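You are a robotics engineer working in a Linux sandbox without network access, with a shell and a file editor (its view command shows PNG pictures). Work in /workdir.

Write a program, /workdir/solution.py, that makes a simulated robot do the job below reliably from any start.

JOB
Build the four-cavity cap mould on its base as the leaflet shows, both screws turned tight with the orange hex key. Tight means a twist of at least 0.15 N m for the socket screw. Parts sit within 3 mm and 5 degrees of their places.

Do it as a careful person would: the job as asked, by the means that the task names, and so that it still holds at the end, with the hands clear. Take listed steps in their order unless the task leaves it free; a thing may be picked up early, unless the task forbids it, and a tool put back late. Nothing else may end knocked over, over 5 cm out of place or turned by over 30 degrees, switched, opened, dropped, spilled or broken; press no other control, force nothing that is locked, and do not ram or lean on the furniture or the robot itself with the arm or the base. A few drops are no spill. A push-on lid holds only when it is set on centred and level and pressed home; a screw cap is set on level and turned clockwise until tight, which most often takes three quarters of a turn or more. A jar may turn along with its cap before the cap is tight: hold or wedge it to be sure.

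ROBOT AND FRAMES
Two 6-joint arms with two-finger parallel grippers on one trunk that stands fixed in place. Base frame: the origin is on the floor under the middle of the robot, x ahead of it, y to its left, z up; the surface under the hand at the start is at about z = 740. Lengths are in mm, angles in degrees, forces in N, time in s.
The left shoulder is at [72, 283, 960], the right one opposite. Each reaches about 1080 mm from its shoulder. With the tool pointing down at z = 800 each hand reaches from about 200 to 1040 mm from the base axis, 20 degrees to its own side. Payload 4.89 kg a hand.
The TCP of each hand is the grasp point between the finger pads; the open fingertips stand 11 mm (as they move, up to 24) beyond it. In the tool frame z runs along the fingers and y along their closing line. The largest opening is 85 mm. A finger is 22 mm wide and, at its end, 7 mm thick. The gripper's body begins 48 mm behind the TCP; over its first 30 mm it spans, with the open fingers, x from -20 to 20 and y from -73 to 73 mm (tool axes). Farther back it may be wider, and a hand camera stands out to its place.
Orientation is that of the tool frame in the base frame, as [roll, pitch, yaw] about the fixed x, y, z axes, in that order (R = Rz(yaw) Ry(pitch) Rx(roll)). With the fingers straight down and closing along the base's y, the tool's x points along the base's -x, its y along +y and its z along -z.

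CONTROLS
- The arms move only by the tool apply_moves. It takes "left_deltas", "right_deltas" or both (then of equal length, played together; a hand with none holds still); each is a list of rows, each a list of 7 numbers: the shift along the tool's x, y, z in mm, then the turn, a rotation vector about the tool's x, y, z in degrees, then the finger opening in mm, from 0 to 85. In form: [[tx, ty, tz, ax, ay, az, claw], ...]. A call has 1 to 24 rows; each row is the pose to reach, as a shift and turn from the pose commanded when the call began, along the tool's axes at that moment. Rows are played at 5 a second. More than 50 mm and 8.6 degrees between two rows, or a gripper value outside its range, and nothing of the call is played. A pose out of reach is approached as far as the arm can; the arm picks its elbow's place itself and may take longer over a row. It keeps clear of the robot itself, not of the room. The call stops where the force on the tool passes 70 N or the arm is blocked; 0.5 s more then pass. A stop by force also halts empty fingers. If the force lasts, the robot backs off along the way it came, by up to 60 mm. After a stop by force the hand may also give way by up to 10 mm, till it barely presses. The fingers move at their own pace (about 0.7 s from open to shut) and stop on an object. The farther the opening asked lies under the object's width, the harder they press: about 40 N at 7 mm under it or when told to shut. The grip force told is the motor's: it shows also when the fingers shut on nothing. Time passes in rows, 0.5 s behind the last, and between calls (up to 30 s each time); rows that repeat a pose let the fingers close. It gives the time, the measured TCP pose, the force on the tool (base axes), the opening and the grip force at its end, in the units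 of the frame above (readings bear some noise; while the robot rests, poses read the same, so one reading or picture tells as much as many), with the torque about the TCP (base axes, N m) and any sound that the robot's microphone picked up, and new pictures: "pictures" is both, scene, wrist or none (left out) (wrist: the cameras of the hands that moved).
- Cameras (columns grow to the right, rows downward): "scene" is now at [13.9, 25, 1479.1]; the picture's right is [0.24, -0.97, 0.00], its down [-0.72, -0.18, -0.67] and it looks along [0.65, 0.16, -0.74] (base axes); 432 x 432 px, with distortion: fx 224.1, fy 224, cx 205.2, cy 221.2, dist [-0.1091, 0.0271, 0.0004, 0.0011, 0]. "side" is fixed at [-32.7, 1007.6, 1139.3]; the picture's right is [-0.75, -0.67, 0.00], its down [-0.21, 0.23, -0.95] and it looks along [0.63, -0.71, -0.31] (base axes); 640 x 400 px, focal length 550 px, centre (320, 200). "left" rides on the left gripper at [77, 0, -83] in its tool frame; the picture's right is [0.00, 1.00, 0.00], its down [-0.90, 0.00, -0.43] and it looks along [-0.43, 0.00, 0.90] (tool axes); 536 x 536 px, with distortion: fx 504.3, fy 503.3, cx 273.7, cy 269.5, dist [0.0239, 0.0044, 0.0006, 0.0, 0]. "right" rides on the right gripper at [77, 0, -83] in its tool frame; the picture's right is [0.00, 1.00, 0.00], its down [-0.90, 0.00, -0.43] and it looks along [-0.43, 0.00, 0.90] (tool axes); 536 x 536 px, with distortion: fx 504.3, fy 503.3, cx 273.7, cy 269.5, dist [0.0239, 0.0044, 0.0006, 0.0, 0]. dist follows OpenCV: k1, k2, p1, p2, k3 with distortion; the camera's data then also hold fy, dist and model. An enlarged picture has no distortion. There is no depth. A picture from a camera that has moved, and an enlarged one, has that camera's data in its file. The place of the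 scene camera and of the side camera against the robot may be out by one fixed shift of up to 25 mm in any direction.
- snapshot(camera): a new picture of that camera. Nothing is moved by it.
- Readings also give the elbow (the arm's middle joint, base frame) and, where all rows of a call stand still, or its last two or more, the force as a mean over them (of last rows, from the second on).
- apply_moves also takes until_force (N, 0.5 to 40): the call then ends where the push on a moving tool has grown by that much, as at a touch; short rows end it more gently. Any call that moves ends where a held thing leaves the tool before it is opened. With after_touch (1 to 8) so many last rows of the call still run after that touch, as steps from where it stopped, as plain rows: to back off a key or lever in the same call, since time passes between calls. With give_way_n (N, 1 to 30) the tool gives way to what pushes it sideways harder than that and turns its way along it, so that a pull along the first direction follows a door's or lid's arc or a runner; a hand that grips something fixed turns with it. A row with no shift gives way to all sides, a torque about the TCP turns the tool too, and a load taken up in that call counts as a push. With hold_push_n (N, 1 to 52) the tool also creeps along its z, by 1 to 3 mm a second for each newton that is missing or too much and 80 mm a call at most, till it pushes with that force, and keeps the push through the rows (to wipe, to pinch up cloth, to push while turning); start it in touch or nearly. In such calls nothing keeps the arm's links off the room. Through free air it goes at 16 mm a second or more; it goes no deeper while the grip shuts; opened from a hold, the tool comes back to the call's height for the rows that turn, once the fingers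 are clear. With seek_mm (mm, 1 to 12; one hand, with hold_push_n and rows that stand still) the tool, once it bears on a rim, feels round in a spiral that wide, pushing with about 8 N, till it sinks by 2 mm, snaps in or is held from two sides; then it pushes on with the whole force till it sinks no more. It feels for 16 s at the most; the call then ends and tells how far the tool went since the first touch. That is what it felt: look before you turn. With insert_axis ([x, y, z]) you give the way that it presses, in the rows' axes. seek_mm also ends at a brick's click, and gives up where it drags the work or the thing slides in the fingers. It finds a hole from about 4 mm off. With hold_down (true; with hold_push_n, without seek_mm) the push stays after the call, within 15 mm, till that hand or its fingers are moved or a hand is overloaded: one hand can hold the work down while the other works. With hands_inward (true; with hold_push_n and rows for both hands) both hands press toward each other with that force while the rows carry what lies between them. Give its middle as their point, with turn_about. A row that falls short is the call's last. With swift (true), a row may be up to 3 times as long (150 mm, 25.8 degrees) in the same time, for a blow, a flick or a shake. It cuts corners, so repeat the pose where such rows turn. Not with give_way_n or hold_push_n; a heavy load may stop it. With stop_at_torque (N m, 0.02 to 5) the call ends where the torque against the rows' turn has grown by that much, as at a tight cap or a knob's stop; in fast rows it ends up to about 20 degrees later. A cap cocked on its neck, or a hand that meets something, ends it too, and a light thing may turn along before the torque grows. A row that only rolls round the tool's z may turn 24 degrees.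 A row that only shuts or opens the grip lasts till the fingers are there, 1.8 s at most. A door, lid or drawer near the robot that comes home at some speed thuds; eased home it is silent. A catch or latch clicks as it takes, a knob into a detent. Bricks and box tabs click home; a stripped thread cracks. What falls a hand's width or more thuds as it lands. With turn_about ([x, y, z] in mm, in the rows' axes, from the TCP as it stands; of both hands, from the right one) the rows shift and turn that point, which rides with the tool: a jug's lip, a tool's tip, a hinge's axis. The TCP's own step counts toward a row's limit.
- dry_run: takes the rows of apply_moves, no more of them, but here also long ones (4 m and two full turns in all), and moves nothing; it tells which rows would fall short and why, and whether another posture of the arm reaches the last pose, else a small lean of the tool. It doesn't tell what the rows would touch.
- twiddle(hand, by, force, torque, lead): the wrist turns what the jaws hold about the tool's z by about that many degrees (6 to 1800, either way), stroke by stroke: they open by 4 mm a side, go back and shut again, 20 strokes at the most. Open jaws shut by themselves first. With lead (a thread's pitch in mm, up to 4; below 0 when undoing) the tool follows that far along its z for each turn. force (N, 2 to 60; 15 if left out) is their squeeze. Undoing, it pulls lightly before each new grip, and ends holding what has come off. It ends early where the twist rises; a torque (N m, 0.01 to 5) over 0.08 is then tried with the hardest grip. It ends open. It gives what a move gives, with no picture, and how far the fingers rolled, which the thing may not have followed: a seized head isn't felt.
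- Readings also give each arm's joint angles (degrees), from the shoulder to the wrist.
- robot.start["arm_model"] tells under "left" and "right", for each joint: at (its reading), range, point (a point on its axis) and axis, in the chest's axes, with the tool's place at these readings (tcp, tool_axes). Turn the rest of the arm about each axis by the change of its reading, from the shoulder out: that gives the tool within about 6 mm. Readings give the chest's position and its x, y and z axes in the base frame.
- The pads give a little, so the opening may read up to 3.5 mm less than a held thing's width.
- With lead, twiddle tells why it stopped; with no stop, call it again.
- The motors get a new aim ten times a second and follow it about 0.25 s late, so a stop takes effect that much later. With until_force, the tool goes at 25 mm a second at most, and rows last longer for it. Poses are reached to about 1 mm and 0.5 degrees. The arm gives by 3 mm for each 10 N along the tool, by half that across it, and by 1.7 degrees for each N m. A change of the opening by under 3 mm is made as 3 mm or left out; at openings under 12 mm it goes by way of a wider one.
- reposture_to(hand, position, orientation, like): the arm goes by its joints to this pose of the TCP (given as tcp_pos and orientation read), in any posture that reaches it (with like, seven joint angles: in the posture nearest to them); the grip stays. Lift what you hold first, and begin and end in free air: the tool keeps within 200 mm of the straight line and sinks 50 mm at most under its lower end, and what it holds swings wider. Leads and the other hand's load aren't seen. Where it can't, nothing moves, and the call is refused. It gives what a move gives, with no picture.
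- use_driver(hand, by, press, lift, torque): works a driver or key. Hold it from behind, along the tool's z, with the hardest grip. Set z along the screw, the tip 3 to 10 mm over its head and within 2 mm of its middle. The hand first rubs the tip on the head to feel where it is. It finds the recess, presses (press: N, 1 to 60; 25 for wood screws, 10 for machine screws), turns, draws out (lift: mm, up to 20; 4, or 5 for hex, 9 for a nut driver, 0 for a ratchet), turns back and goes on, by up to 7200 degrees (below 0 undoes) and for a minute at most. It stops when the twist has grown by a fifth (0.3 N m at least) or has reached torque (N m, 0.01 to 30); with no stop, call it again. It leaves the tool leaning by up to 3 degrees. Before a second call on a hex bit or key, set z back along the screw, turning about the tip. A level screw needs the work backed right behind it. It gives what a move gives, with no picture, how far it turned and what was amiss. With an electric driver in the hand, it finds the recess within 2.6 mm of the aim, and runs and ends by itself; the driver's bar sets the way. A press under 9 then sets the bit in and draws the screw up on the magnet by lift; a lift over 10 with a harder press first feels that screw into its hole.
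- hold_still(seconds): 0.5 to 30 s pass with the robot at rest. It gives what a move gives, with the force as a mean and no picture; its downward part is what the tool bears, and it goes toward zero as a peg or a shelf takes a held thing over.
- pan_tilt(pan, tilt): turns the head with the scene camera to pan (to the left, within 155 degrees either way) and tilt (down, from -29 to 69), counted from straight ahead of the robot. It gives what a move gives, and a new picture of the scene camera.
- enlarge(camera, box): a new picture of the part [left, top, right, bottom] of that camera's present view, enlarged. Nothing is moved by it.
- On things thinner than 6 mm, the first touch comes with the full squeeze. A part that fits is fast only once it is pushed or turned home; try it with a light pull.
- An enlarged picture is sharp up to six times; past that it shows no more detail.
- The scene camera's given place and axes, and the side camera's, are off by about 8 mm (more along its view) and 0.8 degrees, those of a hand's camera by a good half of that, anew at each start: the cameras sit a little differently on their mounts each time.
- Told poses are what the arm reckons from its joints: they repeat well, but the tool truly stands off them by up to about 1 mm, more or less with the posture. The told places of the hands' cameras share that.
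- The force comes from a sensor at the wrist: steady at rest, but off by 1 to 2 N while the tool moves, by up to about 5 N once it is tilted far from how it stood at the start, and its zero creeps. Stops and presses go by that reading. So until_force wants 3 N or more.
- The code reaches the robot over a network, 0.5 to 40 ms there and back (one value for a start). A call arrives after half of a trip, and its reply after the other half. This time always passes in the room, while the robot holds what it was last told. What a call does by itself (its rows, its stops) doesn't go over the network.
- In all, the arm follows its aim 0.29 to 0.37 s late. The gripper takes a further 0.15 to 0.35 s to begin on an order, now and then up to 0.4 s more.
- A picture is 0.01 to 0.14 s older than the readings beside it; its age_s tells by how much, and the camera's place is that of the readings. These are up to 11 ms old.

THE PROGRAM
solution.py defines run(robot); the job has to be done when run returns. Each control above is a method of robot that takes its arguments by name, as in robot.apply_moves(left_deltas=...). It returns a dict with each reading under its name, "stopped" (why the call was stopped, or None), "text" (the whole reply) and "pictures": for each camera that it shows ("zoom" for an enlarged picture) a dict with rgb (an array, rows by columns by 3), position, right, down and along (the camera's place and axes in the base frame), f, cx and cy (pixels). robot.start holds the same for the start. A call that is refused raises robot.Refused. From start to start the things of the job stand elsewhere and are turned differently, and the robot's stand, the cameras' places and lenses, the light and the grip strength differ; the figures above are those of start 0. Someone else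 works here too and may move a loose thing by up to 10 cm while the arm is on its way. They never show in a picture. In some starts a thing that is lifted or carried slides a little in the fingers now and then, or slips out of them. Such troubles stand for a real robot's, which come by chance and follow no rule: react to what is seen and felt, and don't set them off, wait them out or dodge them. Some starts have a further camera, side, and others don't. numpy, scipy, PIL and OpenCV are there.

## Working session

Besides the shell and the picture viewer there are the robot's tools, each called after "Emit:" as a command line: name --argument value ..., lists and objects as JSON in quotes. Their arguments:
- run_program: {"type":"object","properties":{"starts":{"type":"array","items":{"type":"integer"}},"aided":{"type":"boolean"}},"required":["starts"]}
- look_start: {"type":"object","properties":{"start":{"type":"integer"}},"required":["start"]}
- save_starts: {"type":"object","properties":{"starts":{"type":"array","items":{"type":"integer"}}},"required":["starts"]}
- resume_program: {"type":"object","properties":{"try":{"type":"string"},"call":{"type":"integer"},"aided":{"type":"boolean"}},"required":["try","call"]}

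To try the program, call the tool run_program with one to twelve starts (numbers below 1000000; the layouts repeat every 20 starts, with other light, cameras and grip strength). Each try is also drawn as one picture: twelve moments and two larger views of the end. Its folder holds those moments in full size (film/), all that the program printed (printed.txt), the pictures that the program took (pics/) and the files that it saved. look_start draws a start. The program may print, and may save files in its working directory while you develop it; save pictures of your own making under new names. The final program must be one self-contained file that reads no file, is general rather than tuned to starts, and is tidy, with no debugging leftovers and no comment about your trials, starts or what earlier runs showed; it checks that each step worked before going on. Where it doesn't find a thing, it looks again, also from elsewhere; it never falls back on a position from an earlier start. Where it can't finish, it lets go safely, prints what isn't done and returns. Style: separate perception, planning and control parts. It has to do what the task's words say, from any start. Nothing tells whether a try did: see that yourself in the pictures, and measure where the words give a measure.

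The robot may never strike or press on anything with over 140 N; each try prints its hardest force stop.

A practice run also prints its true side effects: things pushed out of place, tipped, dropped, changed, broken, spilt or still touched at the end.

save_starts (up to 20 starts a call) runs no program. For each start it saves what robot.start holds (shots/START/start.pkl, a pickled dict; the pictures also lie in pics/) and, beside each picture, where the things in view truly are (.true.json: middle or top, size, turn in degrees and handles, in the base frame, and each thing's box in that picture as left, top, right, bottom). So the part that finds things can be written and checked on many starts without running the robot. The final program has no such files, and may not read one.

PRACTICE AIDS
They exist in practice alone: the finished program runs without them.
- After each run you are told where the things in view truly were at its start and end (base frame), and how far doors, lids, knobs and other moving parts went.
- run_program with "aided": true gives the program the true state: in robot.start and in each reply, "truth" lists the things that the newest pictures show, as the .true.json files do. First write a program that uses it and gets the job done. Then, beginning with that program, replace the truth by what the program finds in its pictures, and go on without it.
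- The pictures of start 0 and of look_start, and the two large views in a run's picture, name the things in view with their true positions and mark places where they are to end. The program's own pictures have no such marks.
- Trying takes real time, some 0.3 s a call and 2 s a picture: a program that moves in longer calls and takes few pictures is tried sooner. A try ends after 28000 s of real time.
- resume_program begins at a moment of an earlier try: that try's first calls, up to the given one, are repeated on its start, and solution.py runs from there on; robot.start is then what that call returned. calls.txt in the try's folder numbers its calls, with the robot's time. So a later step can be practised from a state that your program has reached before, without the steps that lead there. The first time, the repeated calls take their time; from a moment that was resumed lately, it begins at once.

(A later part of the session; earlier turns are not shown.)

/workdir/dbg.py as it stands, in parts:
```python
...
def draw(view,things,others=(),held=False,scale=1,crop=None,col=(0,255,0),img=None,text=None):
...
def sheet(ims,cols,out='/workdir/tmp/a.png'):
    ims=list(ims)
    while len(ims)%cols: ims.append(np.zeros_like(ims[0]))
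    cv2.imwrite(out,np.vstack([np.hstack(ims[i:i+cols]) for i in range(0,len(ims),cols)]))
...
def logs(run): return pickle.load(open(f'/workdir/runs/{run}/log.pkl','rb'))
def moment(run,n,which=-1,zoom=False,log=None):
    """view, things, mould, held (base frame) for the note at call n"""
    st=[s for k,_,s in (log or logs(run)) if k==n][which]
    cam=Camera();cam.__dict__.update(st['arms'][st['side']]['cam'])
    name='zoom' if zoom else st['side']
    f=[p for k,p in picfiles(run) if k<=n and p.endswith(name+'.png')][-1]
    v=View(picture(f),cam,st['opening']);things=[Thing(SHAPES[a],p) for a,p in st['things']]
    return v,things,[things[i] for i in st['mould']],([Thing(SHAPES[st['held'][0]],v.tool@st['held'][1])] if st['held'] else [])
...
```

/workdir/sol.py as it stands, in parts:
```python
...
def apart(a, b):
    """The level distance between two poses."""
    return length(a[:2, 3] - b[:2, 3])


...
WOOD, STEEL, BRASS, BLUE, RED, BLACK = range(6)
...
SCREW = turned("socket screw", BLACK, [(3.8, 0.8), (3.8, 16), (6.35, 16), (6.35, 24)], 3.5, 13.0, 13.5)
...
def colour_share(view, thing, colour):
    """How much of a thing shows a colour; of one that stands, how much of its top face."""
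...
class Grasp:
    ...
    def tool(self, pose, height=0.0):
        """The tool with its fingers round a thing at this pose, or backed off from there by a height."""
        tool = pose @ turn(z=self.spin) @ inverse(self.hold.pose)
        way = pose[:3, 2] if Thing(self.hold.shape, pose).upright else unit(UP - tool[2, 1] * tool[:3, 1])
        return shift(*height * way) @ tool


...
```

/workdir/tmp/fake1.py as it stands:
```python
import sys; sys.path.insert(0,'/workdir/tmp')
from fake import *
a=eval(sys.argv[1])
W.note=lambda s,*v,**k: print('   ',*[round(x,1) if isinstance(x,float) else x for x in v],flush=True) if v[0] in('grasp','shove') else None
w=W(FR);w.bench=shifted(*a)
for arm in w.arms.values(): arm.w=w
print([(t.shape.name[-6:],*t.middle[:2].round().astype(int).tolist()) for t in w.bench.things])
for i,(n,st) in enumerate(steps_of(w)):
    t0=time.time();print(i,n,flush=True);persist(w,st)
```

Emit:
run_program --starts '[141,144,150,152,153,155,156,157,178,162]'

```text
start 141: the program ran to its end; ended at 1578 s after 885 calls; force stops 0; side effects: none; picture: runs/047_start141/film.png
truly, at the start (base frame, mm): mould base middle [453.0, 212.0, 752.0], turned -90.0 degrees; core retainer plate middle [269.0, 523.0, 746.0], turned 97.0 degrees; stripper plate middle [394.0, 550.0, 746.0], turned -88.0 degrees; cavity plate middle [629.0, 508.0, 753.0], turned -165.0 degrees; core middle [293.0, 287.0, 764.0], turned 48.0 degrees; stripper ring middle [566.0, 224.0, 746.0], turned -103.0 degrees; core middle [306.0, -164.0, 764.0], turned -10.0 degrees; stripper ring middle [267.0, 177.0, 746.0], turned 39.0 degrees; core middle [374.0, 29.0, 764.0], turned 84.0 degrees; stripper ring middle [337.0, 98.0, 746.0], turned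 -6.0 degrees; core middle [588.0, -155.0, 764.0], turned 157.0 degrees; stripper ring middle [428.0, -66.0, 746.0], turned -27.0 degrees; guide pillar middle [516.0, -31.0, 783.0], turned -93.0 degrees; guide bush middle [272.0, -116.0, 756.0], turned 71.0 degrees; guide pillar middle [514.0, -71.0, 783.0], turned -93.0 degrees; guide bush middle [227.0, -194.0, 756.0], turned 86.0 degrees
truly, at the end (base frame, mm): mould base middle [453.0, 212.0, 752.0], turned -91.0 degrees; core retainer plate middle [454.0, 212.0, 771.0], turned 89.0 degrees; stripper plate middle [453.0, 212.0, 783.0], turned -91.0 degrees; cavity plate middle [454.0, 212.0, 802.0], turned 89.0 degrees; core middle [453.0, 149.0, 783.0], turned 47.0 degrees; stripper ring middle [453.0, 149.0, 791.0], turned 164.0 degrees; core middle [454.0, 275.0, 783.0], turned -40.0 degrees; stripper ring middle [454.0, 233.0, 791.0], turned -19.0 degrees; core middle [453.0, 191.0, 783.0], turned 128.0 degrees; stripper ring middle [453.0, 191.0, 791.0], turned -90.0 degrees; core middle [454.0, 233.0, 783.0], turned -114.0 degrees; stripper ring middle [454.0, 275.0, 791.0], turned 105.0 degrees; guide pillar middle [452.0, 95.0, 783.0], turned -149.0 degrees; guide bush middle [456.0, 329.0, 809.0], turned -161.0 degrees; guide pillar middle [455.0, 329.0, 784.0], turned -90.0 degrees; guide bush middle [452.0, 95.0, 809.0], turned 177.0 degrees
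FORCED 180 4; key has slid in fingers; stripper ring slipped out of fingers; stripper ring slipped out of fingers; The mould is built. | seeks 0 | real 2976 s

start 144: the program ran to its end; ended at 1812 s after 1008 calls; force stops 0; side effects: none; picture: runs/047_start144/film.png
truly, at the start (base frame, mm): mould base middle [510.0, 128.0, 752.0], turned -89.0 degrees; core retainer plate middle [306.0, 473.0, 746.0], turned -93.0 degrees; stripper plate middle [414.0, 448.0, 746.0], turned -84.0 degrees; cavity plate middle [555.0, 490.0, 753.0], turned 97.0 degrees; core middle [335.0, 105.0, 764.0], turned 37.0 degrees; stripper ring middle [427.0, -374.0, 746.0], turned -99.0 degrees; core middle [403.0, 25.0, 764.0], turned 160.0 degrees; stripper ring middle [374.0, -202.0, 746.0], turned -146.0 degrees; core middle [238.0, 102.0, 764.0], turned -8.0 degrees; stripper ring middle [586.0, -179.0, 746.0], turned -12.0 degrees; core middle [289.0, -14.0, 764.0], turned -178.0 degrees; stripper ring middle [309.0, -389.0, 746.0], turned -170.0 degrees; guide pillar middle [497.0, -145.0, 783.0], turned -86.0 degrees; guide bush middle [417.0, -120.0, 756.0], turned 116.0 degrees; guide pillar middle [500.0, -185.0, 783.0], turned -86.0 degrees; guide bush middle [305.0, -244.0, 756.0], turned -1.0 degrees
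truly, at the end (base frame, mm): mould base middle [510.0, 128.0, 752.0], turned -89.0 degrees; core retainer plate middle [511.0, 128.0, 771.0], turned 91.0 degrees; stripper plate middle [511.0, 128.0, 783.0], turned -89.0 degrees; cavity plate middle [511.0, 129.0, 802.0], turned 91.0 degrees; core middle [511.0, 107.0, 783.0], turned -23.0 degrees; stripper ring middle [510.0, 149.0, 791.0], turned 14.0 degrees; core middle [511.0, 65.0, 783.0], turned 103.0 degrees; stripper ring middle [511.0, 107.0, 791.0], turned -174.0 degrees; core middle [510.0, 149.0, 783.0], turned -74.0 degrees; stripper ring middle [511.0, 65.0, 791.0], turned 77.0 degrees; core middle [510.0, 191.0, 783.0], turned -73.0 degrees; stripper ring middle [510.0, 191.0, 791.0], turned -66.0 degrees; guide pillar middle [512.0, 11.0, 783.0], turned -134.0 degrees; guide bush middle [512.0, 12.0, 809.0], turned 72.0 degrees; guide pillar middle [509.0, 245.0, 784.0], turned -89.0 degrees; guide bush middle [510.0, 245.0, 809.0], turned -31.0 degrees
FORCED 180 4; core slipped out of fingers; core slipped out of fingers; core is not where it was; core retainer plate slipped out of fingers; socket screw slipped out of fingers; The mould is built. | seeks 1 | real 3424 s

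start 150: the program ran to its end; ended at 1937 s after 1092 calls; force stops 0; side effects: none; picture: runs/047_start150/film.png
truly, at the start (base frame, mm): mould base middle [489.0, 202.0, 752.0], turned 119.0 degrees; core retainer plate middle [270.0, 485.0, 746.0], turned -95.0 degrees; stripper plate middle [393.0, 559.0, 746.0], turned -82.0 degrees; cavity plate middle [590.0, 604.0, 753.0], turned 135.0 degrees; core middle [364.0, -9.0, 764.0], turned -89.0 degrees; stripper ring middle [268.0, 125.0, 746.0], turned -9.0 degrees; core middle [220.0, -119.0, 764.0], turned 109.0 degrees; stripper ring middle [251.0, 29.0, 746.0], turned -85.0 degrees; core middle [310.0, -85.0, 764.0], turned 87.0 degrees; stripper ring middle [389.0, -93.0, 746.0], turned 50.0 degrees; core middle [250.0, -181.0, 764.0], turned -127.0 degrees; stripper ring middle [329.0, 110.0, 746.0], turned 115.0 degrees; guide pillar middle [532.0, -12.0, 783.0], turned -97.0 degrees; guide bush middle [307.0, 190.0, 756.0], turned 75.0 degrees; guide pillar middle [527.0, -52.0, 783.0], turned -97.0 degrees; guide bush middle [308.0, 280.0, 756.0], turned 87.0 degrees
truly, at the end (base frame, mm): mould base middle [489.0, 202.0, 752.0], turned 119.0 degrees; core retainer plate middle [489.0, 202.0, 771.0], turned 119.0 degrees; stripper plate middle [489.0, 202.0, 783.0], turned -61.0 degrees; cavity plate middle [489.0, 202.0, 802.0], turned 119.0 degrees; core middle [519.0, 147.0, 783.0], turned -77.0 degrees; stripper ring middle [500.0, 184.0, 791.0], turned -42.0 degrees; core middle [479.0, 220.0, 783.0], turned -117.0 degrees; stripper ring middle [479.0, 220.0, 791.0], turned -116.0 degrees; core middle [499.0, 183.0, 783.0], turned 71.0 degrees; core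 middle [458.0, 257.0, 783.0], turned -128.0 degrees; stripper ring middle [520.0, 147.0, 791.0], turned 83.0 degrees; guide pillar middle [432.0, 305.0, 784.0], turned -121.0 degrees; guide bush middle [432.0, 304.0, 809.0], turned 29.0 degrees; guide pillar middle [546.0, 100.0, 784.0], turned -50.0 degrees; guide bush middle [546.0, 100.0, 809.0], turned 101.0 degrees; sprue bush middle [489.0, 202.0, 816.0], turned -91.0 degrees
FORCED 180 4; core slipped out of fingers; core retainer plate slipped out of fingers; socket screw slipped out of fingers; key has slid in fingers; The mould is built. | seeks 1 | real 3586 s

start 152: the program ran to its end; ended at 1451 s after 819 calls; force stops 0; side effects: none; picture: runs/047_start152/film.png
truly, at the start (base frame, mm): mould base middle [343.0, 121.0, 752.0], turned 34.0 degrees; core retainer plate middle [268.0, 528.0, 746.0], turned -72.0 degrees; stripper plate middle [398.0, 423.0, 746.0], turned -88.0 degrees; cavity plate middle [539.0, 506.0, 753.0], turned -95.0 degrees; core middle [538.0, 130.0, 764.0], turned 132.0 degrees; stripper ring middle [392.0, -316.0, 746.0], turned -126.0 degrees; core middle [252.0, -140.0, 764.0], turned 122.0 degrees; stripper ring middle [317.0, -379.0, 746.0], turned 124.0 degrees; core middle [279.0, -258.0, 764.0], turned 108.0 degrees; stripper ring middle [596.0, -384.0, 746.0], turned 65.0 degrees; core middle [310.0, -102.0, 764.0], turned 70.0 degrees; stripper ring middle [353.0, -217.0, 746.0], turned 106.0 degrees; guide pillar middle [515.0, -120.0, 783.0], turned -90.0 degrees; guide bush middle [432.0, -255.0, 756.0], turned -36.0 degrees; guide pillar middle [515.0, -160.0, 783.0], turned -90.0 degrees; guide bush middle [551.0, -50.0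, 756.0], turned -148.0 degrees
truly, at the end (base frame, mm): mould base middle [343.0, 121.0, 752.0], turned 34.0 degrees; core retainer plate middle [343.0, 121.0, 771.0], turned -146.0 degrees; stripper plate middle [343.0, 121.0, 783.0], turned -146.0 degrees; cavity plate middle [343.0, 120.0, 802.0], turned -146.0 degrees; core middle [360.0, 132.0, 783.0], turned -179.0 degrees; stripper ring middle [326.0, 109.0, 791.0], turned -64.0 degrees; core middle [326.0, 109.0, 783.0], turned -143.0 degrees; stripper ring middle [361.0, 132.0, 791.0], turned 171.0 degrees; core middle [395.0, 156.0, 783.0], turned -142.0 degrees; stripper ring middle [395.0, 156.0, 791.0], turned 109.0 degrees; core middle [291.0, 85.0, 783.0], turned 164.0 degrees; stripper ring middle [291.0, 85.0, 791.0], turned -161.0 degrees; guide pillar middle [246.0, 55.0, 784.0], turned -11.0 degrees; guide bush middle [440.0, 186.0, 809.0], turned 44.0 degrees; guide pillar middle [440.0, 186.0, 784.0], turned -147.0 degrees; guide bush middle [246.0, 55.0, 809.0], turned 126.0 degrees
FORCED 180 4; key has slid in fingers; cavity plate caught at one end; The mould is built. | seeks 0 | real 2881 s

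start 153: the program ran to its end; ended at 1631 s after 906 calls; force stops 0; side effects: none; picture: runs/047_start153/film.png
truly, at the start (base frame, mm): mould base middle [587.0, 210.0, 752.0], turned -88.0 degrees; core retainer plate middle [430.0, 444.0, 746.0], turned -106.0 degrees; stripper plate middle [583.0, 545.0, 746.0], turned 76.0 degrees; cavity plate middle [723.0, 456.0, 753.0], turned -84.0 degrees; core middle [590.0, -183.0, 764.0], turned -2.0 degrees; stripper ring middle [516.0, -140.0, 746.0], turned -102.0 degrees; core middle [422.0, -122.0, 764.0], turned -119.0 degrees; stripper ring middle [395.0, -61.0, 746.0], turned 57.0 degrees; core middle [331.0, 42.0, 764.0], turned -170.0 degrees; stripper ring middle [375.0, -202.0, 746.0], turned 113.0 degrees; core middle [474.0, -7.0, 764.0], turned 96.0 degrees; stripper ring middle [435.0, -312.0, 746.0], turned 17.0 degrees; guide pillar middle [676.0, -24.0, 783.0], turned -94.0 degrees; guide bush middle [385.0, 128.0, 756.0], turned -135.0 degrees; guide pillar middle [673.0, -64.0, 783.0], turned -94.0 degrees; guide bush middle [777.0, -58.0, 756.0], turned -73.0 degrees
truly, at the end (base frame, mm): mould base middle [587.0, 210.0, 752.0], turned -87.0 degrees; core retainer plate middle [588.0, 210.0, 771.0], turned -87.0 degrees; stripper plate middle [588.0, 210.0, 783.0], turned 93.0 degrees; cavity plate middle [589.0, 210.0, 802.0], turned -87.0 degrees; core middle [585.0, 273.0, 783.0], turned -14.0 degrees; stripper ring middle [589.0, 189.0, 791.0], turned -143.0 degrees; core middle [587.0, 231.0, 783.0], turned -162.0 degrees; stripper ring middle [591.0, 147.0, 791.0], turned 17.0 degrees; core middle [589.0, 189.0, 783.0], turned -121.0 degrees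; stripper ring middle [587.0, 231.0, 791.0], turned 74.0 degrees; core middle [591.0, 147.0, 783.0], turned 38.0 degrees; stripper ring middle [585.0, 273.0, 791.0], turned -12.0 degrees; guide pillar middle [583.0, 327.0, 784.0], turned 17.0 degrees; guide bush middle [594.0, 93.0, 809.0], turned 152.0 degrees; guide pillar middle [594.0, 93.0, 784.0], turned -87.0 degrees; guide bush middle [584.0, 327.0, 809.0], turned 22.0 degrees
FORCED 180 4; core is not where it was; socket screw is not where it was; The mould is built. | seeks 1 | real 3126 s

start 155: the program ran to its end; ended at 1683 s after 967 calls; force stops 0; side effects: none; picture: runs/047_start155/film.png
truly, at the start (base frame, mm): mould base middle [354.0, 194.0, 752.0], turned -16.0 degrees; core retainer plate middle [270.0, 503.0, 746.0], turned -91.0 degrees; stripper plate middle [402.0, 493.0, 746.0], turned -86.0 degrees; cavity plate middle [517.0, 507.0, 753.0], turned -99.0 degrees; core middle [595.0, 70.0, 764.0], turned -37.0 degrees; stripper ring middle [440.0, -354.0, 746.0], turned -86.0 degrees; core middle [572.0, 256.0, 764.0], turned 5.0 degrees; stripper ring middle [289.0, -319.0, 746.0], turned 177.0 degrees; core middle [430.0, -179.0, 764.0], turned -33.0 degrees; stripper ring middle [271.0, -50.0, 746.0], turned -56.0 degrees; core middle [444.0, -59.0, 764.0], turned 87.0 degrees; stripper ring middle [610.0, -224.0, 746.0], turned 151.0 degrees; guide pillar middle [523.0, -67.0, 783.0], turned -95.0 degrees; guide bush middle [434.0, 58.0, 756.0], turned -45.0 degrees; guide pillar middle [520.0, -107.0, 783.0], turned -95.0 degrees; guide bush middle [335.0, 30.0, 756.0], turned -43.0 degrees
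truly, at the end (base frame, mm): mould base middle [354.0, 194.0, 752.0], turned -16.0 degrees; core retainer plate middle [354.0, 194.0, 771.0], turned 164.0 degrees; stripper plate middle [354.0, 195.0, 783.0], turned 164.0 degrees; cavity plate middle [353.0, 194.0, 802.0], turned 164.0 degrees; core middle [374.0, 189.0, 783.0], turned -39.0 degrees; stripper ring middle [414.0, 177.0, 791.0], turned -36.0 degrees; core middle [414.0, 177.0, 783.0], turned -11.0 degrees; stripper ring middle [334.0, 200.0, 791.0], turned -92.0 degrees; core middle [294.0, 212.0, 783.0], turned -5.0 degrees; stripper ring middle [293.0, 212.0, 791.0], turned -30.0 degrees; core middle [334.0, 200.0, 783.0], turned 101.0 degrees; stripper ring middle [374.0, 189.0, 791.0], turned 173.0 degrees; guide pillar middle [241.0, 227.0, 784.0], turned 14.0 degrees; guide bush middle [241.0, 227.0, 809.0], turned -2.0 degrees; guide pillar middle [466.0, 162.0, 783.0], turned -16.0 degrees; guide bush middle [466.0, 161.0, 809.0], turned -14.0 degrees
FORCED 180 4; socket screw is not where it was; socket screw is not where it was; socket screw is not where it was; socket screw slipped out of fingers; The mould is built. | seeks 2 | real 3254 s

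start 156: the program ran to its end; ended at 1346 s after 773 calls; force stops 0; side effects: none; picture: runs/047_start156/film.png
truly, at the start (base frame, mm): mould base middle [530.0, 200.0, 752.0], turned -90.0 degrees; core retainer plate middle [371.0, 430.0, 746.0], turned -72.0 degrees; stripper plate middle [571.0, 525.0, 746.0], turned -94.0 degrees; cavity plate middle [684.0, 588.0, 753.0], turned 87.0 degrees; core middle [367.0, -40.0, 764.0], turned -111.0 degrees; stripper ring middle [666.0, 284.0, 746.0], turned 74.0 degrees; core middle [363.0, 245.0, 764.0], turned 161.0 degrees; stripper ring middle [337.0, 99.0, 746.0], turned 19.0 degrees; core middle [392.0, 26.0, 764.0], turned -97.0 degrees; stripper ring middle [396.0, 173.0, 746.0], turned 42.0 degrees; core middle [329.0, -109.0, 764.0], turned 88.0 degrees; stripper ring middle [343.0, -226.0, 746.0], turned -64.0 degrees; guide pillar middle [663.0, -84.0, 783.0], turned -124.0 degrees; guide bush middle [642.0, 51.0, 756.0], turned -94.0 degrees; guide pillar middle [641.0, -118.0, 783.0], turned -124.0 degrees; guide bush middle [642.0, 129.0, 756.0], turned -5.0 degrees
truly, at the end (base frame, mm): mould base middle [530.0, 200.0, 752.0], turned -90.0 degrees; core retainer plate middle [531.0, 200.0, 771.0], turned -90.0 degrees; stripper plate middle [531.0, 200.0, 783.0], turned -90.0 degrees; cavity plate middle [531.0, 199.0, 802.0], turned 90.0 degrees; core middle [531.0, 221.0, 783.0], turned -157.0 degrees; stripper ring middle [531.0, 221.0, 791.0], turned -15.0 degrees; core middle [531.0, 137.0, 783.0], turned 87.0 degrees; stripper ring middle [531.0, 179.0, 791.0], turned -64.0 degrees; core middle [531.0, 179.0, 783.0], turned -142.0 degrees; stripper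 ring middle [531.0, 137.0, 791.0], turned -34.0 degrees; core middle [531.0, 263.0, 783.0], turned -138.0 degrees; stripper ring middle [531.0, 263.0, 791.0], turned -94.0 degrees; guide pillar middle [531.0, 317.0, 784.0], turned 179.0 degrees; guide bush middle [532.0, 316.0, 809.0], turned -21.0 degrees; guide pillar middle [531.0, 83.0, 784.0], turned -90.0 degrees; guide bush middle [531.0, 82.0, 809.0], turned -79.0 degrees
FORCED 180 4; stripper ring is not where it was; The mould is built. | seeks 0 | real 2547 s

start 157: the program ran to its end; ended at 1255 s after 744 calls; force stops 0; side effects: none; picture: runs/047_start157/film.png
truly, at the start (base frame, mm): mould base middle [550.0, 332.0, 752.0], turned 2.0 degrees; core retainer plate middle [376.0, 570.0, 746.0], turned -83.0 degrees; stripper plate middle [497.0, 568.0, 746.0], turned -91.0 degrees; cavity plate middle [712.0, 599.0, 753.0], turned -166.0 degrees; core middle [349.0, 292.0, 764.0], turned -118.0 degrees; stripper ring middle [352.0, 223.0, 746.0], turned -83.0 degrees; core middle [587.0, 209.0, 764.0], turned -99.0 degrees; stripper ring middle [544.0, -259.0, 746.0], turned 172.0 degrees; core middle [708.0, 174.0, 764.0], turned -53.0 degrees; stripper ring middle [426.0, 187.0, 746.0], turned 100.0 degrees; core middle [659.0, -225.0, 764.0], turned -129.0 degrees; stripper ring middle [350.0, 112.0, 746.0], turned 62.0 degrees; guide pillar middle [620.0, 35.0, 783.0], turned -93.0 degrees; guide bush middle [354.0, -183.0, 756.0], turned 35.0 degrees; guide pillar middle [618.0, -5.0, 783.0], turned -93.0 degrees; guide bush middle [283.0, 147.0, 756.0], turned 21.0 degrees
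truly, at the end (base frame, mm): mould base middle [551.0, 332.0, 752.0], turned 2.0 degrees; core retainer plate middle [551.0, 333.0, 771.0], turned -178.0 degrees; stripper plate middle [551.0, 333.0, 783.0], turned -178.0 degrees; cavity plate middle [551.0, 333.0, 802.0], turned -178.0 degrees; core middle [530.0, 332.0, 783.0], turned 154.0 degrees; stripper ring middle [530.0, 332.0, 791.0], turned -128.0 degrees; core middle [488.0, 331.0, 783.0], turned -78.0 degrees; stripper ring middle [614.0, 335.0, 791.0], turned -139.0 degrees; core middle [572.0, 333.0, 783.0], turned -35.0 degrees; stripper ring middle [488.0, 331.0, 791.0], turned 118.0 degrees; core middle [614.0, 335.0, 783.0], turned -112.0 degrees; stripper ring middle [572.0, 333.0, 791.0], turned 94.0 degrees; guide pillar middle [668.0, 337.0, 784.0], turned -73.0 degrees; guide bush middle [669.0, 337.0, 809.0], turned 95.0 degrees; guide pillar middle [434.0, 329.0, 784.0], turned 2.0 degrees; guide bush middle [435.0, 329.0, 809.0], turned 54.0 degrees
FORCED 180 4; The mould is built. | seeks 0 | real 2468 s

start 178: the program ran to its end; ended at 1491 s after 806 calls; force stops 0; side effects: none; picture: runs/047_start178/film.png
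truly, at the start (base frame, mm): mould base middle [361.0, 285.0, 752.0], turned 1.0 degrees; core retainer plate middle [294.0, 544.0, 746.0], turned -94.0 degrees; stripper plate middle [390.0, 506.0, 746.0], turned -90.0 degrees; cavity plate middle [585.0, 602.0, 753.0], turned -16.0 degrees; core middle [261.0, -84.0, 764.0], turned -103.0 degrees; stripper ring middle [668.0, 29.0, 746.0], turned 121.0 degrees; core middle [705.0, -72.0, 764.0], turned -101.0 degrees; stripper ring middle [445.0, 162.0, 746.0], turned 122.0 degrees; core middle [361.0, 96.0, 764.0], turned 125.0 degrees; stripper ring middle [416.0, -18.0, 746.0], turned 91.0 degrees; core middle [211.0, 10.0, 764.0], turned 138.0 degrees; stripper ring middle [425.0, 69.0, 746.0], turned -158.0 degrees; guide pillar middle [518.0, -5.0, 783.0], turned -91.0 degrees; guide bush middle [399.0, -145.0, 756.0], turned -62.0 degrees; guide pillar middle [517.0, -45.0, 783.0], turned -91.0 degrees; guide bush middle [262.0, 89.0, 756.0], turned 54.0 degrees
truly, at the end (base frame, mm): mould base middle [361.0, 285.0, 752.0], turned 1.0 degrees; core retainer plate middle [361.0, 286.0, 771.0], turned -179.0 degrees; stripper plate middle [361.0, 285.0, 783.0], turned -179.0 degrees; cavity plate middle [361.0, 285.0, 802.0], turned 1.0 degrees; core middle [382.0, 286.0, 783.0], turned -56.0 degrees; stripper ring middle [424.0, 287.0, 791.0], turned -147.0 degrees; core middle [424.0, 287.0, 783.0], turned -69.0 degrees; stripper ring middle [298.0, 284.0, 791.0], turned 137.0 degrees; core middle [298.0, 284.0, 783.0], turned 156.0 degrees; stripper ring middle [382.0, 286.0, 791.0], turned 123.0 degrees; core middle [340.0, 285.0, 783.0], turned 169.0 degrees; stripper ring middle [340.0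, 285.0, 791.0], turned 7.0 degrees; guide pillar middle [244.0, 283.0, 783.0], turned 76.0 degrees; guide bush middle [478.0, 288.0, 809.0], turned -15.0 degrees; guide pillar middle [478.0, 288.0, 783.0], turned 2.0 degrees; guide bush middle [244.0, 283.0, 809.0], turned 101.0 degrees
FORCED 180 4; locating ring is not where it was; The mould is built. | seeks 0 | real 2843 s

start 162: the program ran to its end; ended at 1392 s after 800 calls; force stops 0; side effects: none; picture: runs/047_start162/film.png
truly, at the start (base frame, mm): mould base middle [381.0, 87.0, 752.0], turned -31.0 degrees; core retainer plate middle [285.0, 435.0, 746.0], turned -94.0 degrees; stripper plate middle [446.0, 429.0, 746.0], turned 89.0 degrees; cavity plate middle [576.0, 420.0, 753.0], turned -85.0 degrees; core middle [374.0, -102.0, 764.0], turned -10.0 degrees; stripper ring middle [196.0, -125.0, 746.0], turned -6.0 degrees; core middle [446.0, -158.0, 764.0], turned -162.0 degrees; stripper ring middle [315.0, -104.0, 746.0], turned 85.0 degrees; core middle [469.0, -347.0, 764.0], turned 74.0 degrees; stripper ring middle [254.0, -253.0, 746.0], turned 24.0 degrees; core middle [382.0, -256.0, 764.0], turned -125.0 degrees; stripper ring middle [589.0, -25.0, 746.0], turned -165.0 degrees; guide pillar middle [526.0, -96.0, 783.0], turned -94.0 degrees; guide bush middle [274.0, -191.0, 756.0], turned 20.0 degrees; guide pillar middle [523.0, -136.0, 783.0], turned -94.0 degrees; guide bush middle [654.0, -160.0, 756.0], turned -85.0 degrees
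truly, at the end (base frame, mm): mould base middle [381.0, 87.0, 752.0], turned -31.0 degrees; core retainer plate middle [381.0, 86.0, 771.0], turned 149.0 degrees; stripper plate middle [381.0, 86.0, 783.0], turned -30.0 degrees; cavity plate middle [381.0, 86.0, 802.0], turned 150.0 degrees; core middle [435.0, 54.0, 783.0], turned 3.0 degrees; stripper ring middle [363.0, 97.0, 791.0], turned 142.0 degrees; core middle [399.0, 76.0, 783.0], turned -148.0 degrees; stripper ring middle [327.0, 118.0, 791.0], turned 103.0 degrees; core middle [327.0, 118.0, 783.0], turned 8.0 degrees; stripper ring middle [435.0, 55.0, 791.0], turned 74.0 degrees; core middle [363.0, 97.0, 783.0], turned -89.0 degrees; stripper ring middle [399.0, 76.0, 791.0], turned -166.0 degrees; guide pillar middle [280.0, 146.0, 784.0], turned -89.0 degrees; guide bush middle [281.0, 146.0, 809.0], turned 50.0 degrees; guide pillar middle [482.0, 27.0, 784.0], turned -31.0 degrees; guide bush middle [483.0, 27.0, 809.0], turned -84.0 degrees
FORCED 180 4; stripper ring slipped out of fingers; stripper ring slipped out of fingers; The mould is built. | seeks 0 | real 2666 s
```

```bash
cd /workdir && cp -r src tmp/src_v10; wc -l tmp/fake.out; grep -c skip tmp/fake.out; grep -vE "skip|tries 0: *$" tmp/fake.out | cut -c1-330; echo; sed -n '/^#6/,/^#8/p' runs/047_start155/log.txt | cut -c1-170
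```

```text
97 tmp/fake.out
3
(2, 235, -542) ok 213s tries 0:   aside core retainer plate
(9, 338, -443) ok 135s tries 0:   sweep 180 r
(17, 338, -443) ok 108s tries 0:   aside core
(18, 338, -443) ok 122s tries 3: the right arm has no clear way;the left arm has no clear way
(4, 185, -542) ok 53s tries 0:   aside core retainer plate
(18, 338, -393) TIMEOUT 4 240s tries 8: the right arm has no clear way;the left arm has no clear way

#6 fit the socket screw call 189 t 319.3 left
   189 grasp left False 0 7 1.22
   195 refit socket screw 0.84/93 [-0.21  0.23  0.    0.    0.    0.  ]
   197 refit socket screw 0.05/65 [-4.77 12.22 -0.05  0.    0.    0.  ]
the socket screw is not where it was; trying again
   222 examine socket screw 0.58 [587.3  109.25 748.34] [591.82 116.27 745.58] 79.97
   234 closer 0.63 [591.9  116.12 745.84] 79.13
#6 fit the socket screw call 234 t 394.0 left
   234 grasp right False 6 12 8.90
   241 refit socket screw 0.73/97 [-0.1  -1.63  0.07 -0.1   0.   -0.16]
   243 refit socket screw 0.70/87 [-0.12  0.11  0.07 -0.15  0.   -0.25]
   249 hold socket screw 0.70/75 [ 0.01 -0.17 -0.06  0.06 -0.46  0.  ] 0.71/75 [ 0.09 -0.14 -0.17  0.15 -1.3   0.  ]
   254 grasp left False 0 7 1.17
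   261 refit socket screw 0.82/93 [1.12 0.27 0.   0.   0.   0.  ]
   263 refit socket screw 0.85/97 [-0.39  0.06  0.    0.    0.    0.  ]
   269 refit mould base 0.76/353 [ 0.22 -0.08  0.    0.    0.   -0.03]
   269 own 0.97/75 [-0.17  0.22  0.    0.    0.   -0.02]
   269 trim core retainer plate 0.83/128 [ 0.25 -0.62  0.    0.    0.    0.02]
   270 hold socket screw 0.73/97 [ 0.1  -0.12 -0.03  0.03  1.16  0.  ] 0.75/97 [ 0.14 -0.06 -0.08  0.18  1.41  0.  ]
   275 touch -1.06 [ 1.1 -0.3 -1.1] [1.29 0.28]
   278 trim socket screw 0.58/77 [-0.47  0.49  0.01  0.    0.    0.  ]
#7 fit the socket screw call 278 t 475.3 left
   278 grasp right False 0 1 4.96
   285 refit socket screw 0.88/99 [-0.92  0.04  0.2   0.    0.    0.  ]
   287 refit socket screw 0.89/99 [-0.36  0.33  0.08  0.    0.    0.  ]
the socket screw is not where it was; trying again
   312 examine socket screw 0.81 [ 576.58 -267.31  757.05] [ 575.04 -269.71  751.98] 0.33
   324 closer 0.86 [ 575.09 -269.69  751.89] 0.10
#7 fit the socket screw call 324 t 550.1 right
   324 grasp right False 0 1 20.15
   327 refit socket screw 0.87/99 [-0.57  0.11  0.12  0.    0.    0.  ]
the socket screw is not where it was; trying again
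   352 examine socket screw 0.83 [ 574.94 -267.34  757.05] [ 575.02 -269.55  751.96] 0.43
   364 closer 0.86 [ 575.15 -269.76  751.85] 0.09
#7 fit the socket screw call 364 t 612.7 right
   364 grasp right False 0 1 38.49
   367 refit socket screw 0.86/99 [-0.57 -0.07  0.12  0.    0.    0.  ]
   369 refit socket screw 0.88/99 [-0.38  0.06  0.08  0.    0.    0.  ]
   ! 374 heard: thud | stopped in row 7 (right hand): the held thing left the tool; the commanded pose is now the measured one
the socket screw slipped out of the fingers; trying again
   399 examine socket screw 0.57 [ 578.85 -196.26  747.05] [ 573.76 -192.23  744.1 ] 79.27
   411 closer 0.59 [ 573.81 -192.37  744.19] 79.28
#7 fit the socket screw call 411 t 690.8 right
   411 grasp right False 10 12 54.76
   415 refit socket screw 0.70/93 [-0.55 -0.26  0.49 -0.39  0.   -0.44]
   417 refit socket screw 0.68/70 [-0.58  0.12  0.52 -0.14  0.   -0.16]
   424 hold socket screw 0.61/55 [ 0.08 -0.1  -0.05  0.    0.    0.  ] 0.68/85 [ -0.94  -0.18  -0.02   0.06 -10.8    0.  ]
   429 grasp right False 0 1 2.88
   432 refit socket screw 0.83/99 [-1.76 -0.23  0.37  0.    0.    0.  ]
   434 refit socket screw 0.80/99 [-0.72 -0.05  0.15  0.    0.    0.  ]
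   440 refit mould base 0.71/533 [-1.92 -0.45  0.41  0.    0.    0.02]
   440 own 0.97/94 [ 0.    0.01  0.   -0.01  0.   -0.04]
   440 trim core retainer plate 0.76/196 [-0.16  0.07  0.03 -0.01  0.   -0.06]
   441 hold socket screw 0.71/101 [-0.15 -0.06 -0.12  0.12  0.81  0.  ] 0.71/101 [ 0.64 -0.11 -1.09  0.14  1.06  0.  ]
   446 touch -0.58 [ 2.   0.3 -0.6] [ 0.69 -0.54]
   449 trim socket screw 0.60/78 [ 0.28 -0.26 -0.06  0.    0.    0.  ]
#8 tighten a screw call 449 t 761.4 right
```

```bash
cd /workdir && python3 - <<'EOF'
from dbg import *
run='047_start155';log=logs(run);ims=[]
for n in (195,197,285,287,327,367,369,417):
    v,things,mould,held=moment(run,n,log=log)
    t=min([t for t in things if t.shape is SCREW],key=lambda t:apart(t.pose,v.tool))
    ims.append(draw(v,[],scale=0.8,text=f'{n} {colour_share(v,t,BLACK):.2f}'))
    print(n,t.middle,v.tool[:3,3])
sheet(ims,4)
EOF
OMP_NUM_THREADS=1 timeout 200 python3 tmp/fake1.py "(18,338,-393)" | head -30 | cut -c1-800
```

```text
195 [536.62  53.46 752.74] [536.98  53.85 833.7 ]
197 [536.92  53.56 752.74] [536.71  53.64 794.89]
285 [ 575.48 -269.8   751.45] [ 578.47 -273.53  836.9 ]
287 [ 574.79 -269.16  751.45] [ 578.02 -272.28  795.5 ]
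327 [ 575.11 -269.69  751.45] [ 578.48 -266.37  835.2 ]
367 [ 575.13 -269.77  751.45] [ 577.48 -273.8   835.45]
369 [ 574.9  -269.24  751.45] [ 577.54 -273.8   795.37]
417 [ 573.38 -191.77  744.19] [ 585.5 -205.   786.2]
[(' plate', 734, 603), ('d base', 509, 286), ('eaflet', 865, 293), (' plate', 538, 507), (' plate', 442, 545), ('holder', 664, -99), ('pillar', 666, -4), ('pillar', 665, -44), ('e bush', 663, -155), ('ex key', 662, -196), ('g ring', 440, -9), ('r ring', 593, 163), ('r ring', 564, -16), ('r ring', 573, 70), ('e bush', 547, -143), (' screw', 568, 22), ('r ring', 816, 30), ('e bush', 410, 90), (' screw', 414, -155), ('core', 509, 98), ('core', 409, -82), ('core', 359, 12), ('core', 853, -70)]
0 find the parts
1 fit the core
    grasp left False 0 7 1.2
2 fit the core
    grasp left False 0 7 1.2
3 fit the core
    grasp left False 0 7 1.2
4 fit the core
    grasp right False 0 7 5.4
the right arm has no clear way; trying again
    grasp left False 3 7 8.0
the left arm has no clear way; trying again
    grasp left False 4 7 13.5
the left arm has no clear way; trying again
    grasp right False 3 7 17.2
the right arm has no clear way; trying again
    grasp right False 0 7 33.5
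the right arm has no clear way; trying again
    grasp left False 5 7 32.9
the left arm has no clear way; trying again
    grasp left False 4 7 44.5
the left arm has no clear way; trying again
    grasp right False 3 7 45.4
```

View /workdir/tmp/a.png

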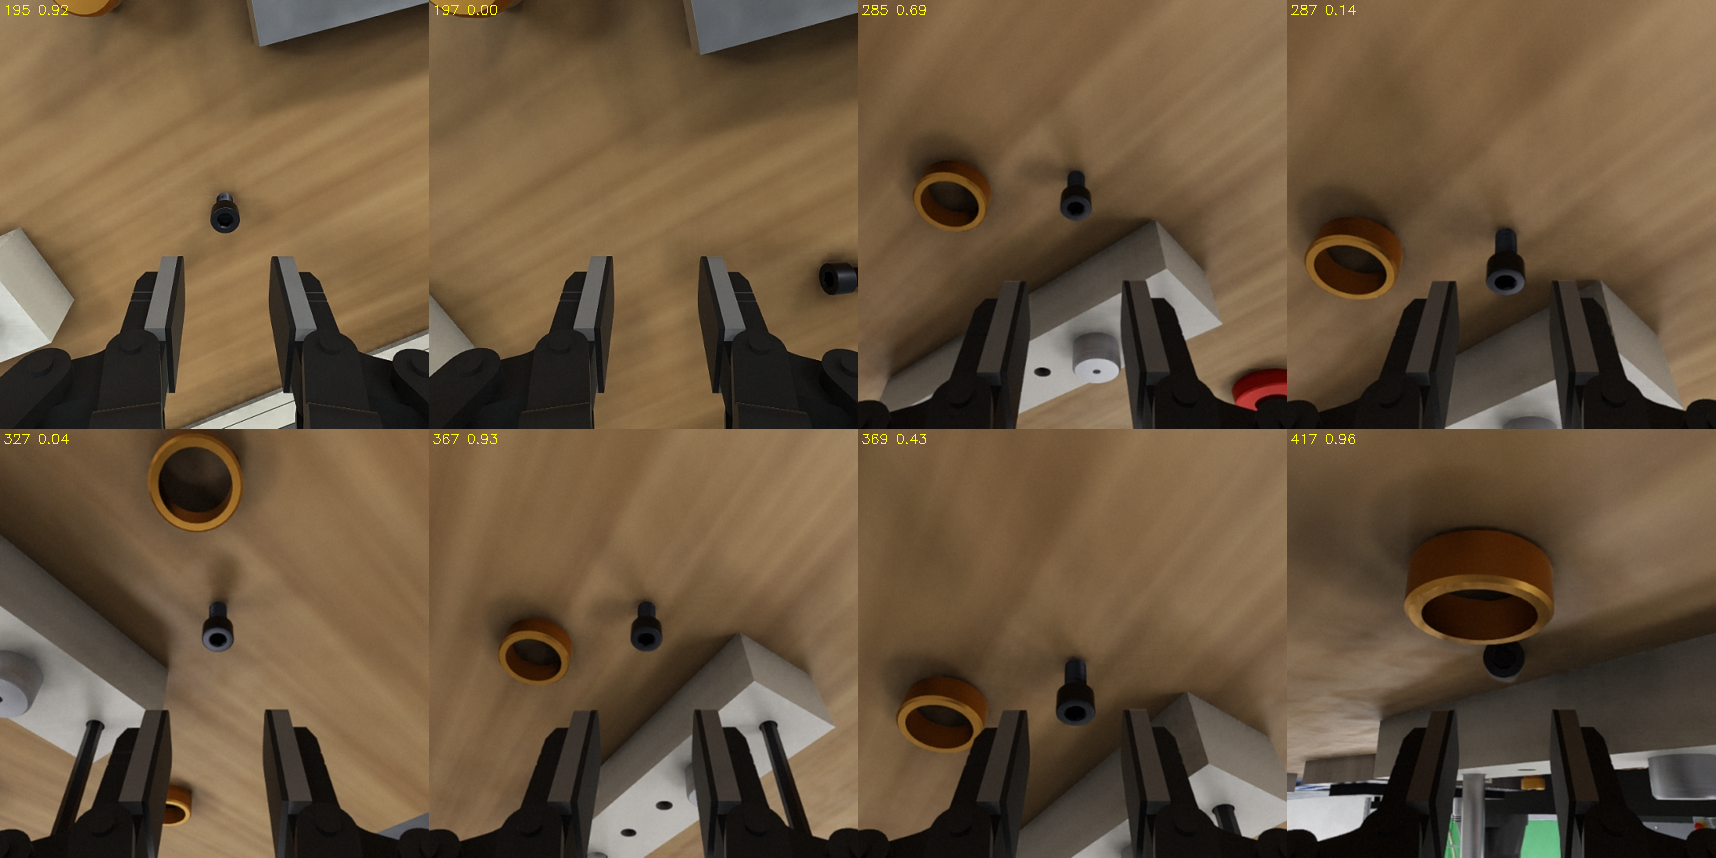

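```bash
cd /workdir && pkill -f fake.py; wc -l src/*.py && grep -n "wrong_colour\|colour_share" -r src && grep -n "extent\|WALL" -r src
```

```text
   112 src/10_geometry.py
   282 src/20_kit.py
    26 src/25_hand.py
   577 src/30_perception.py
   558 src/40_planning.py
   115 src/50_control.py
   613 src/60_skills.py
    48 src/70_job.py
  2331 total
src/30_perception.py:266:def colour_share(view, thing, colour):
src/30_perception.py:353:            colour = 1.0 if first.shape is LEAFLET else colour_share(view, first, first.shape.colour)
src/30_perception.py:525:        colour = max(colour_share(view, thing, thing.shape.colour) for view in self.views)
src/60_skills.py:178:        wrong_colour = first.shape.round and first.upright and colour_share(view, first, first.shape.colour) < 0.3
src/60_skills.py:179:        if fit.support < (SEEN if first.upright else GLIMPSED) or wrong_colour:
src/20_kit.py:247:WALL = Shape("wall behind the table", STEEL, (Block((1000, 4000, 4000), shift(x=500)),))
src/60_skills.py:240:        extent = np.hypot(shape.radius, shape.height / 2) + 14
src/60_skills.py:241:        view = self.arm.look_closer(apply(self.arm.pose, held.middle), extent) if shape.round else self.arm.look()
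src/40_planning.py:330:        self.extent = np.array([[0, -1000], [1100, 1000]])  # of the table; until it is seen, all within reach
src/40_planning.py:344:        return Hand(posture, opening, held, Thing(WALL, shift(x=self.extent[1, 0])))
src/40_planning.py:458:        self.extent = np.array([plan.points[top].min(0), plan.points[top].max(0)])[:, :2]
src/40_planning.py:462:        inside = ((points[..., :2] > self.extent[0]) & (points[..., :2] < self.extent[1] - [25, 0])).all(-1)
```

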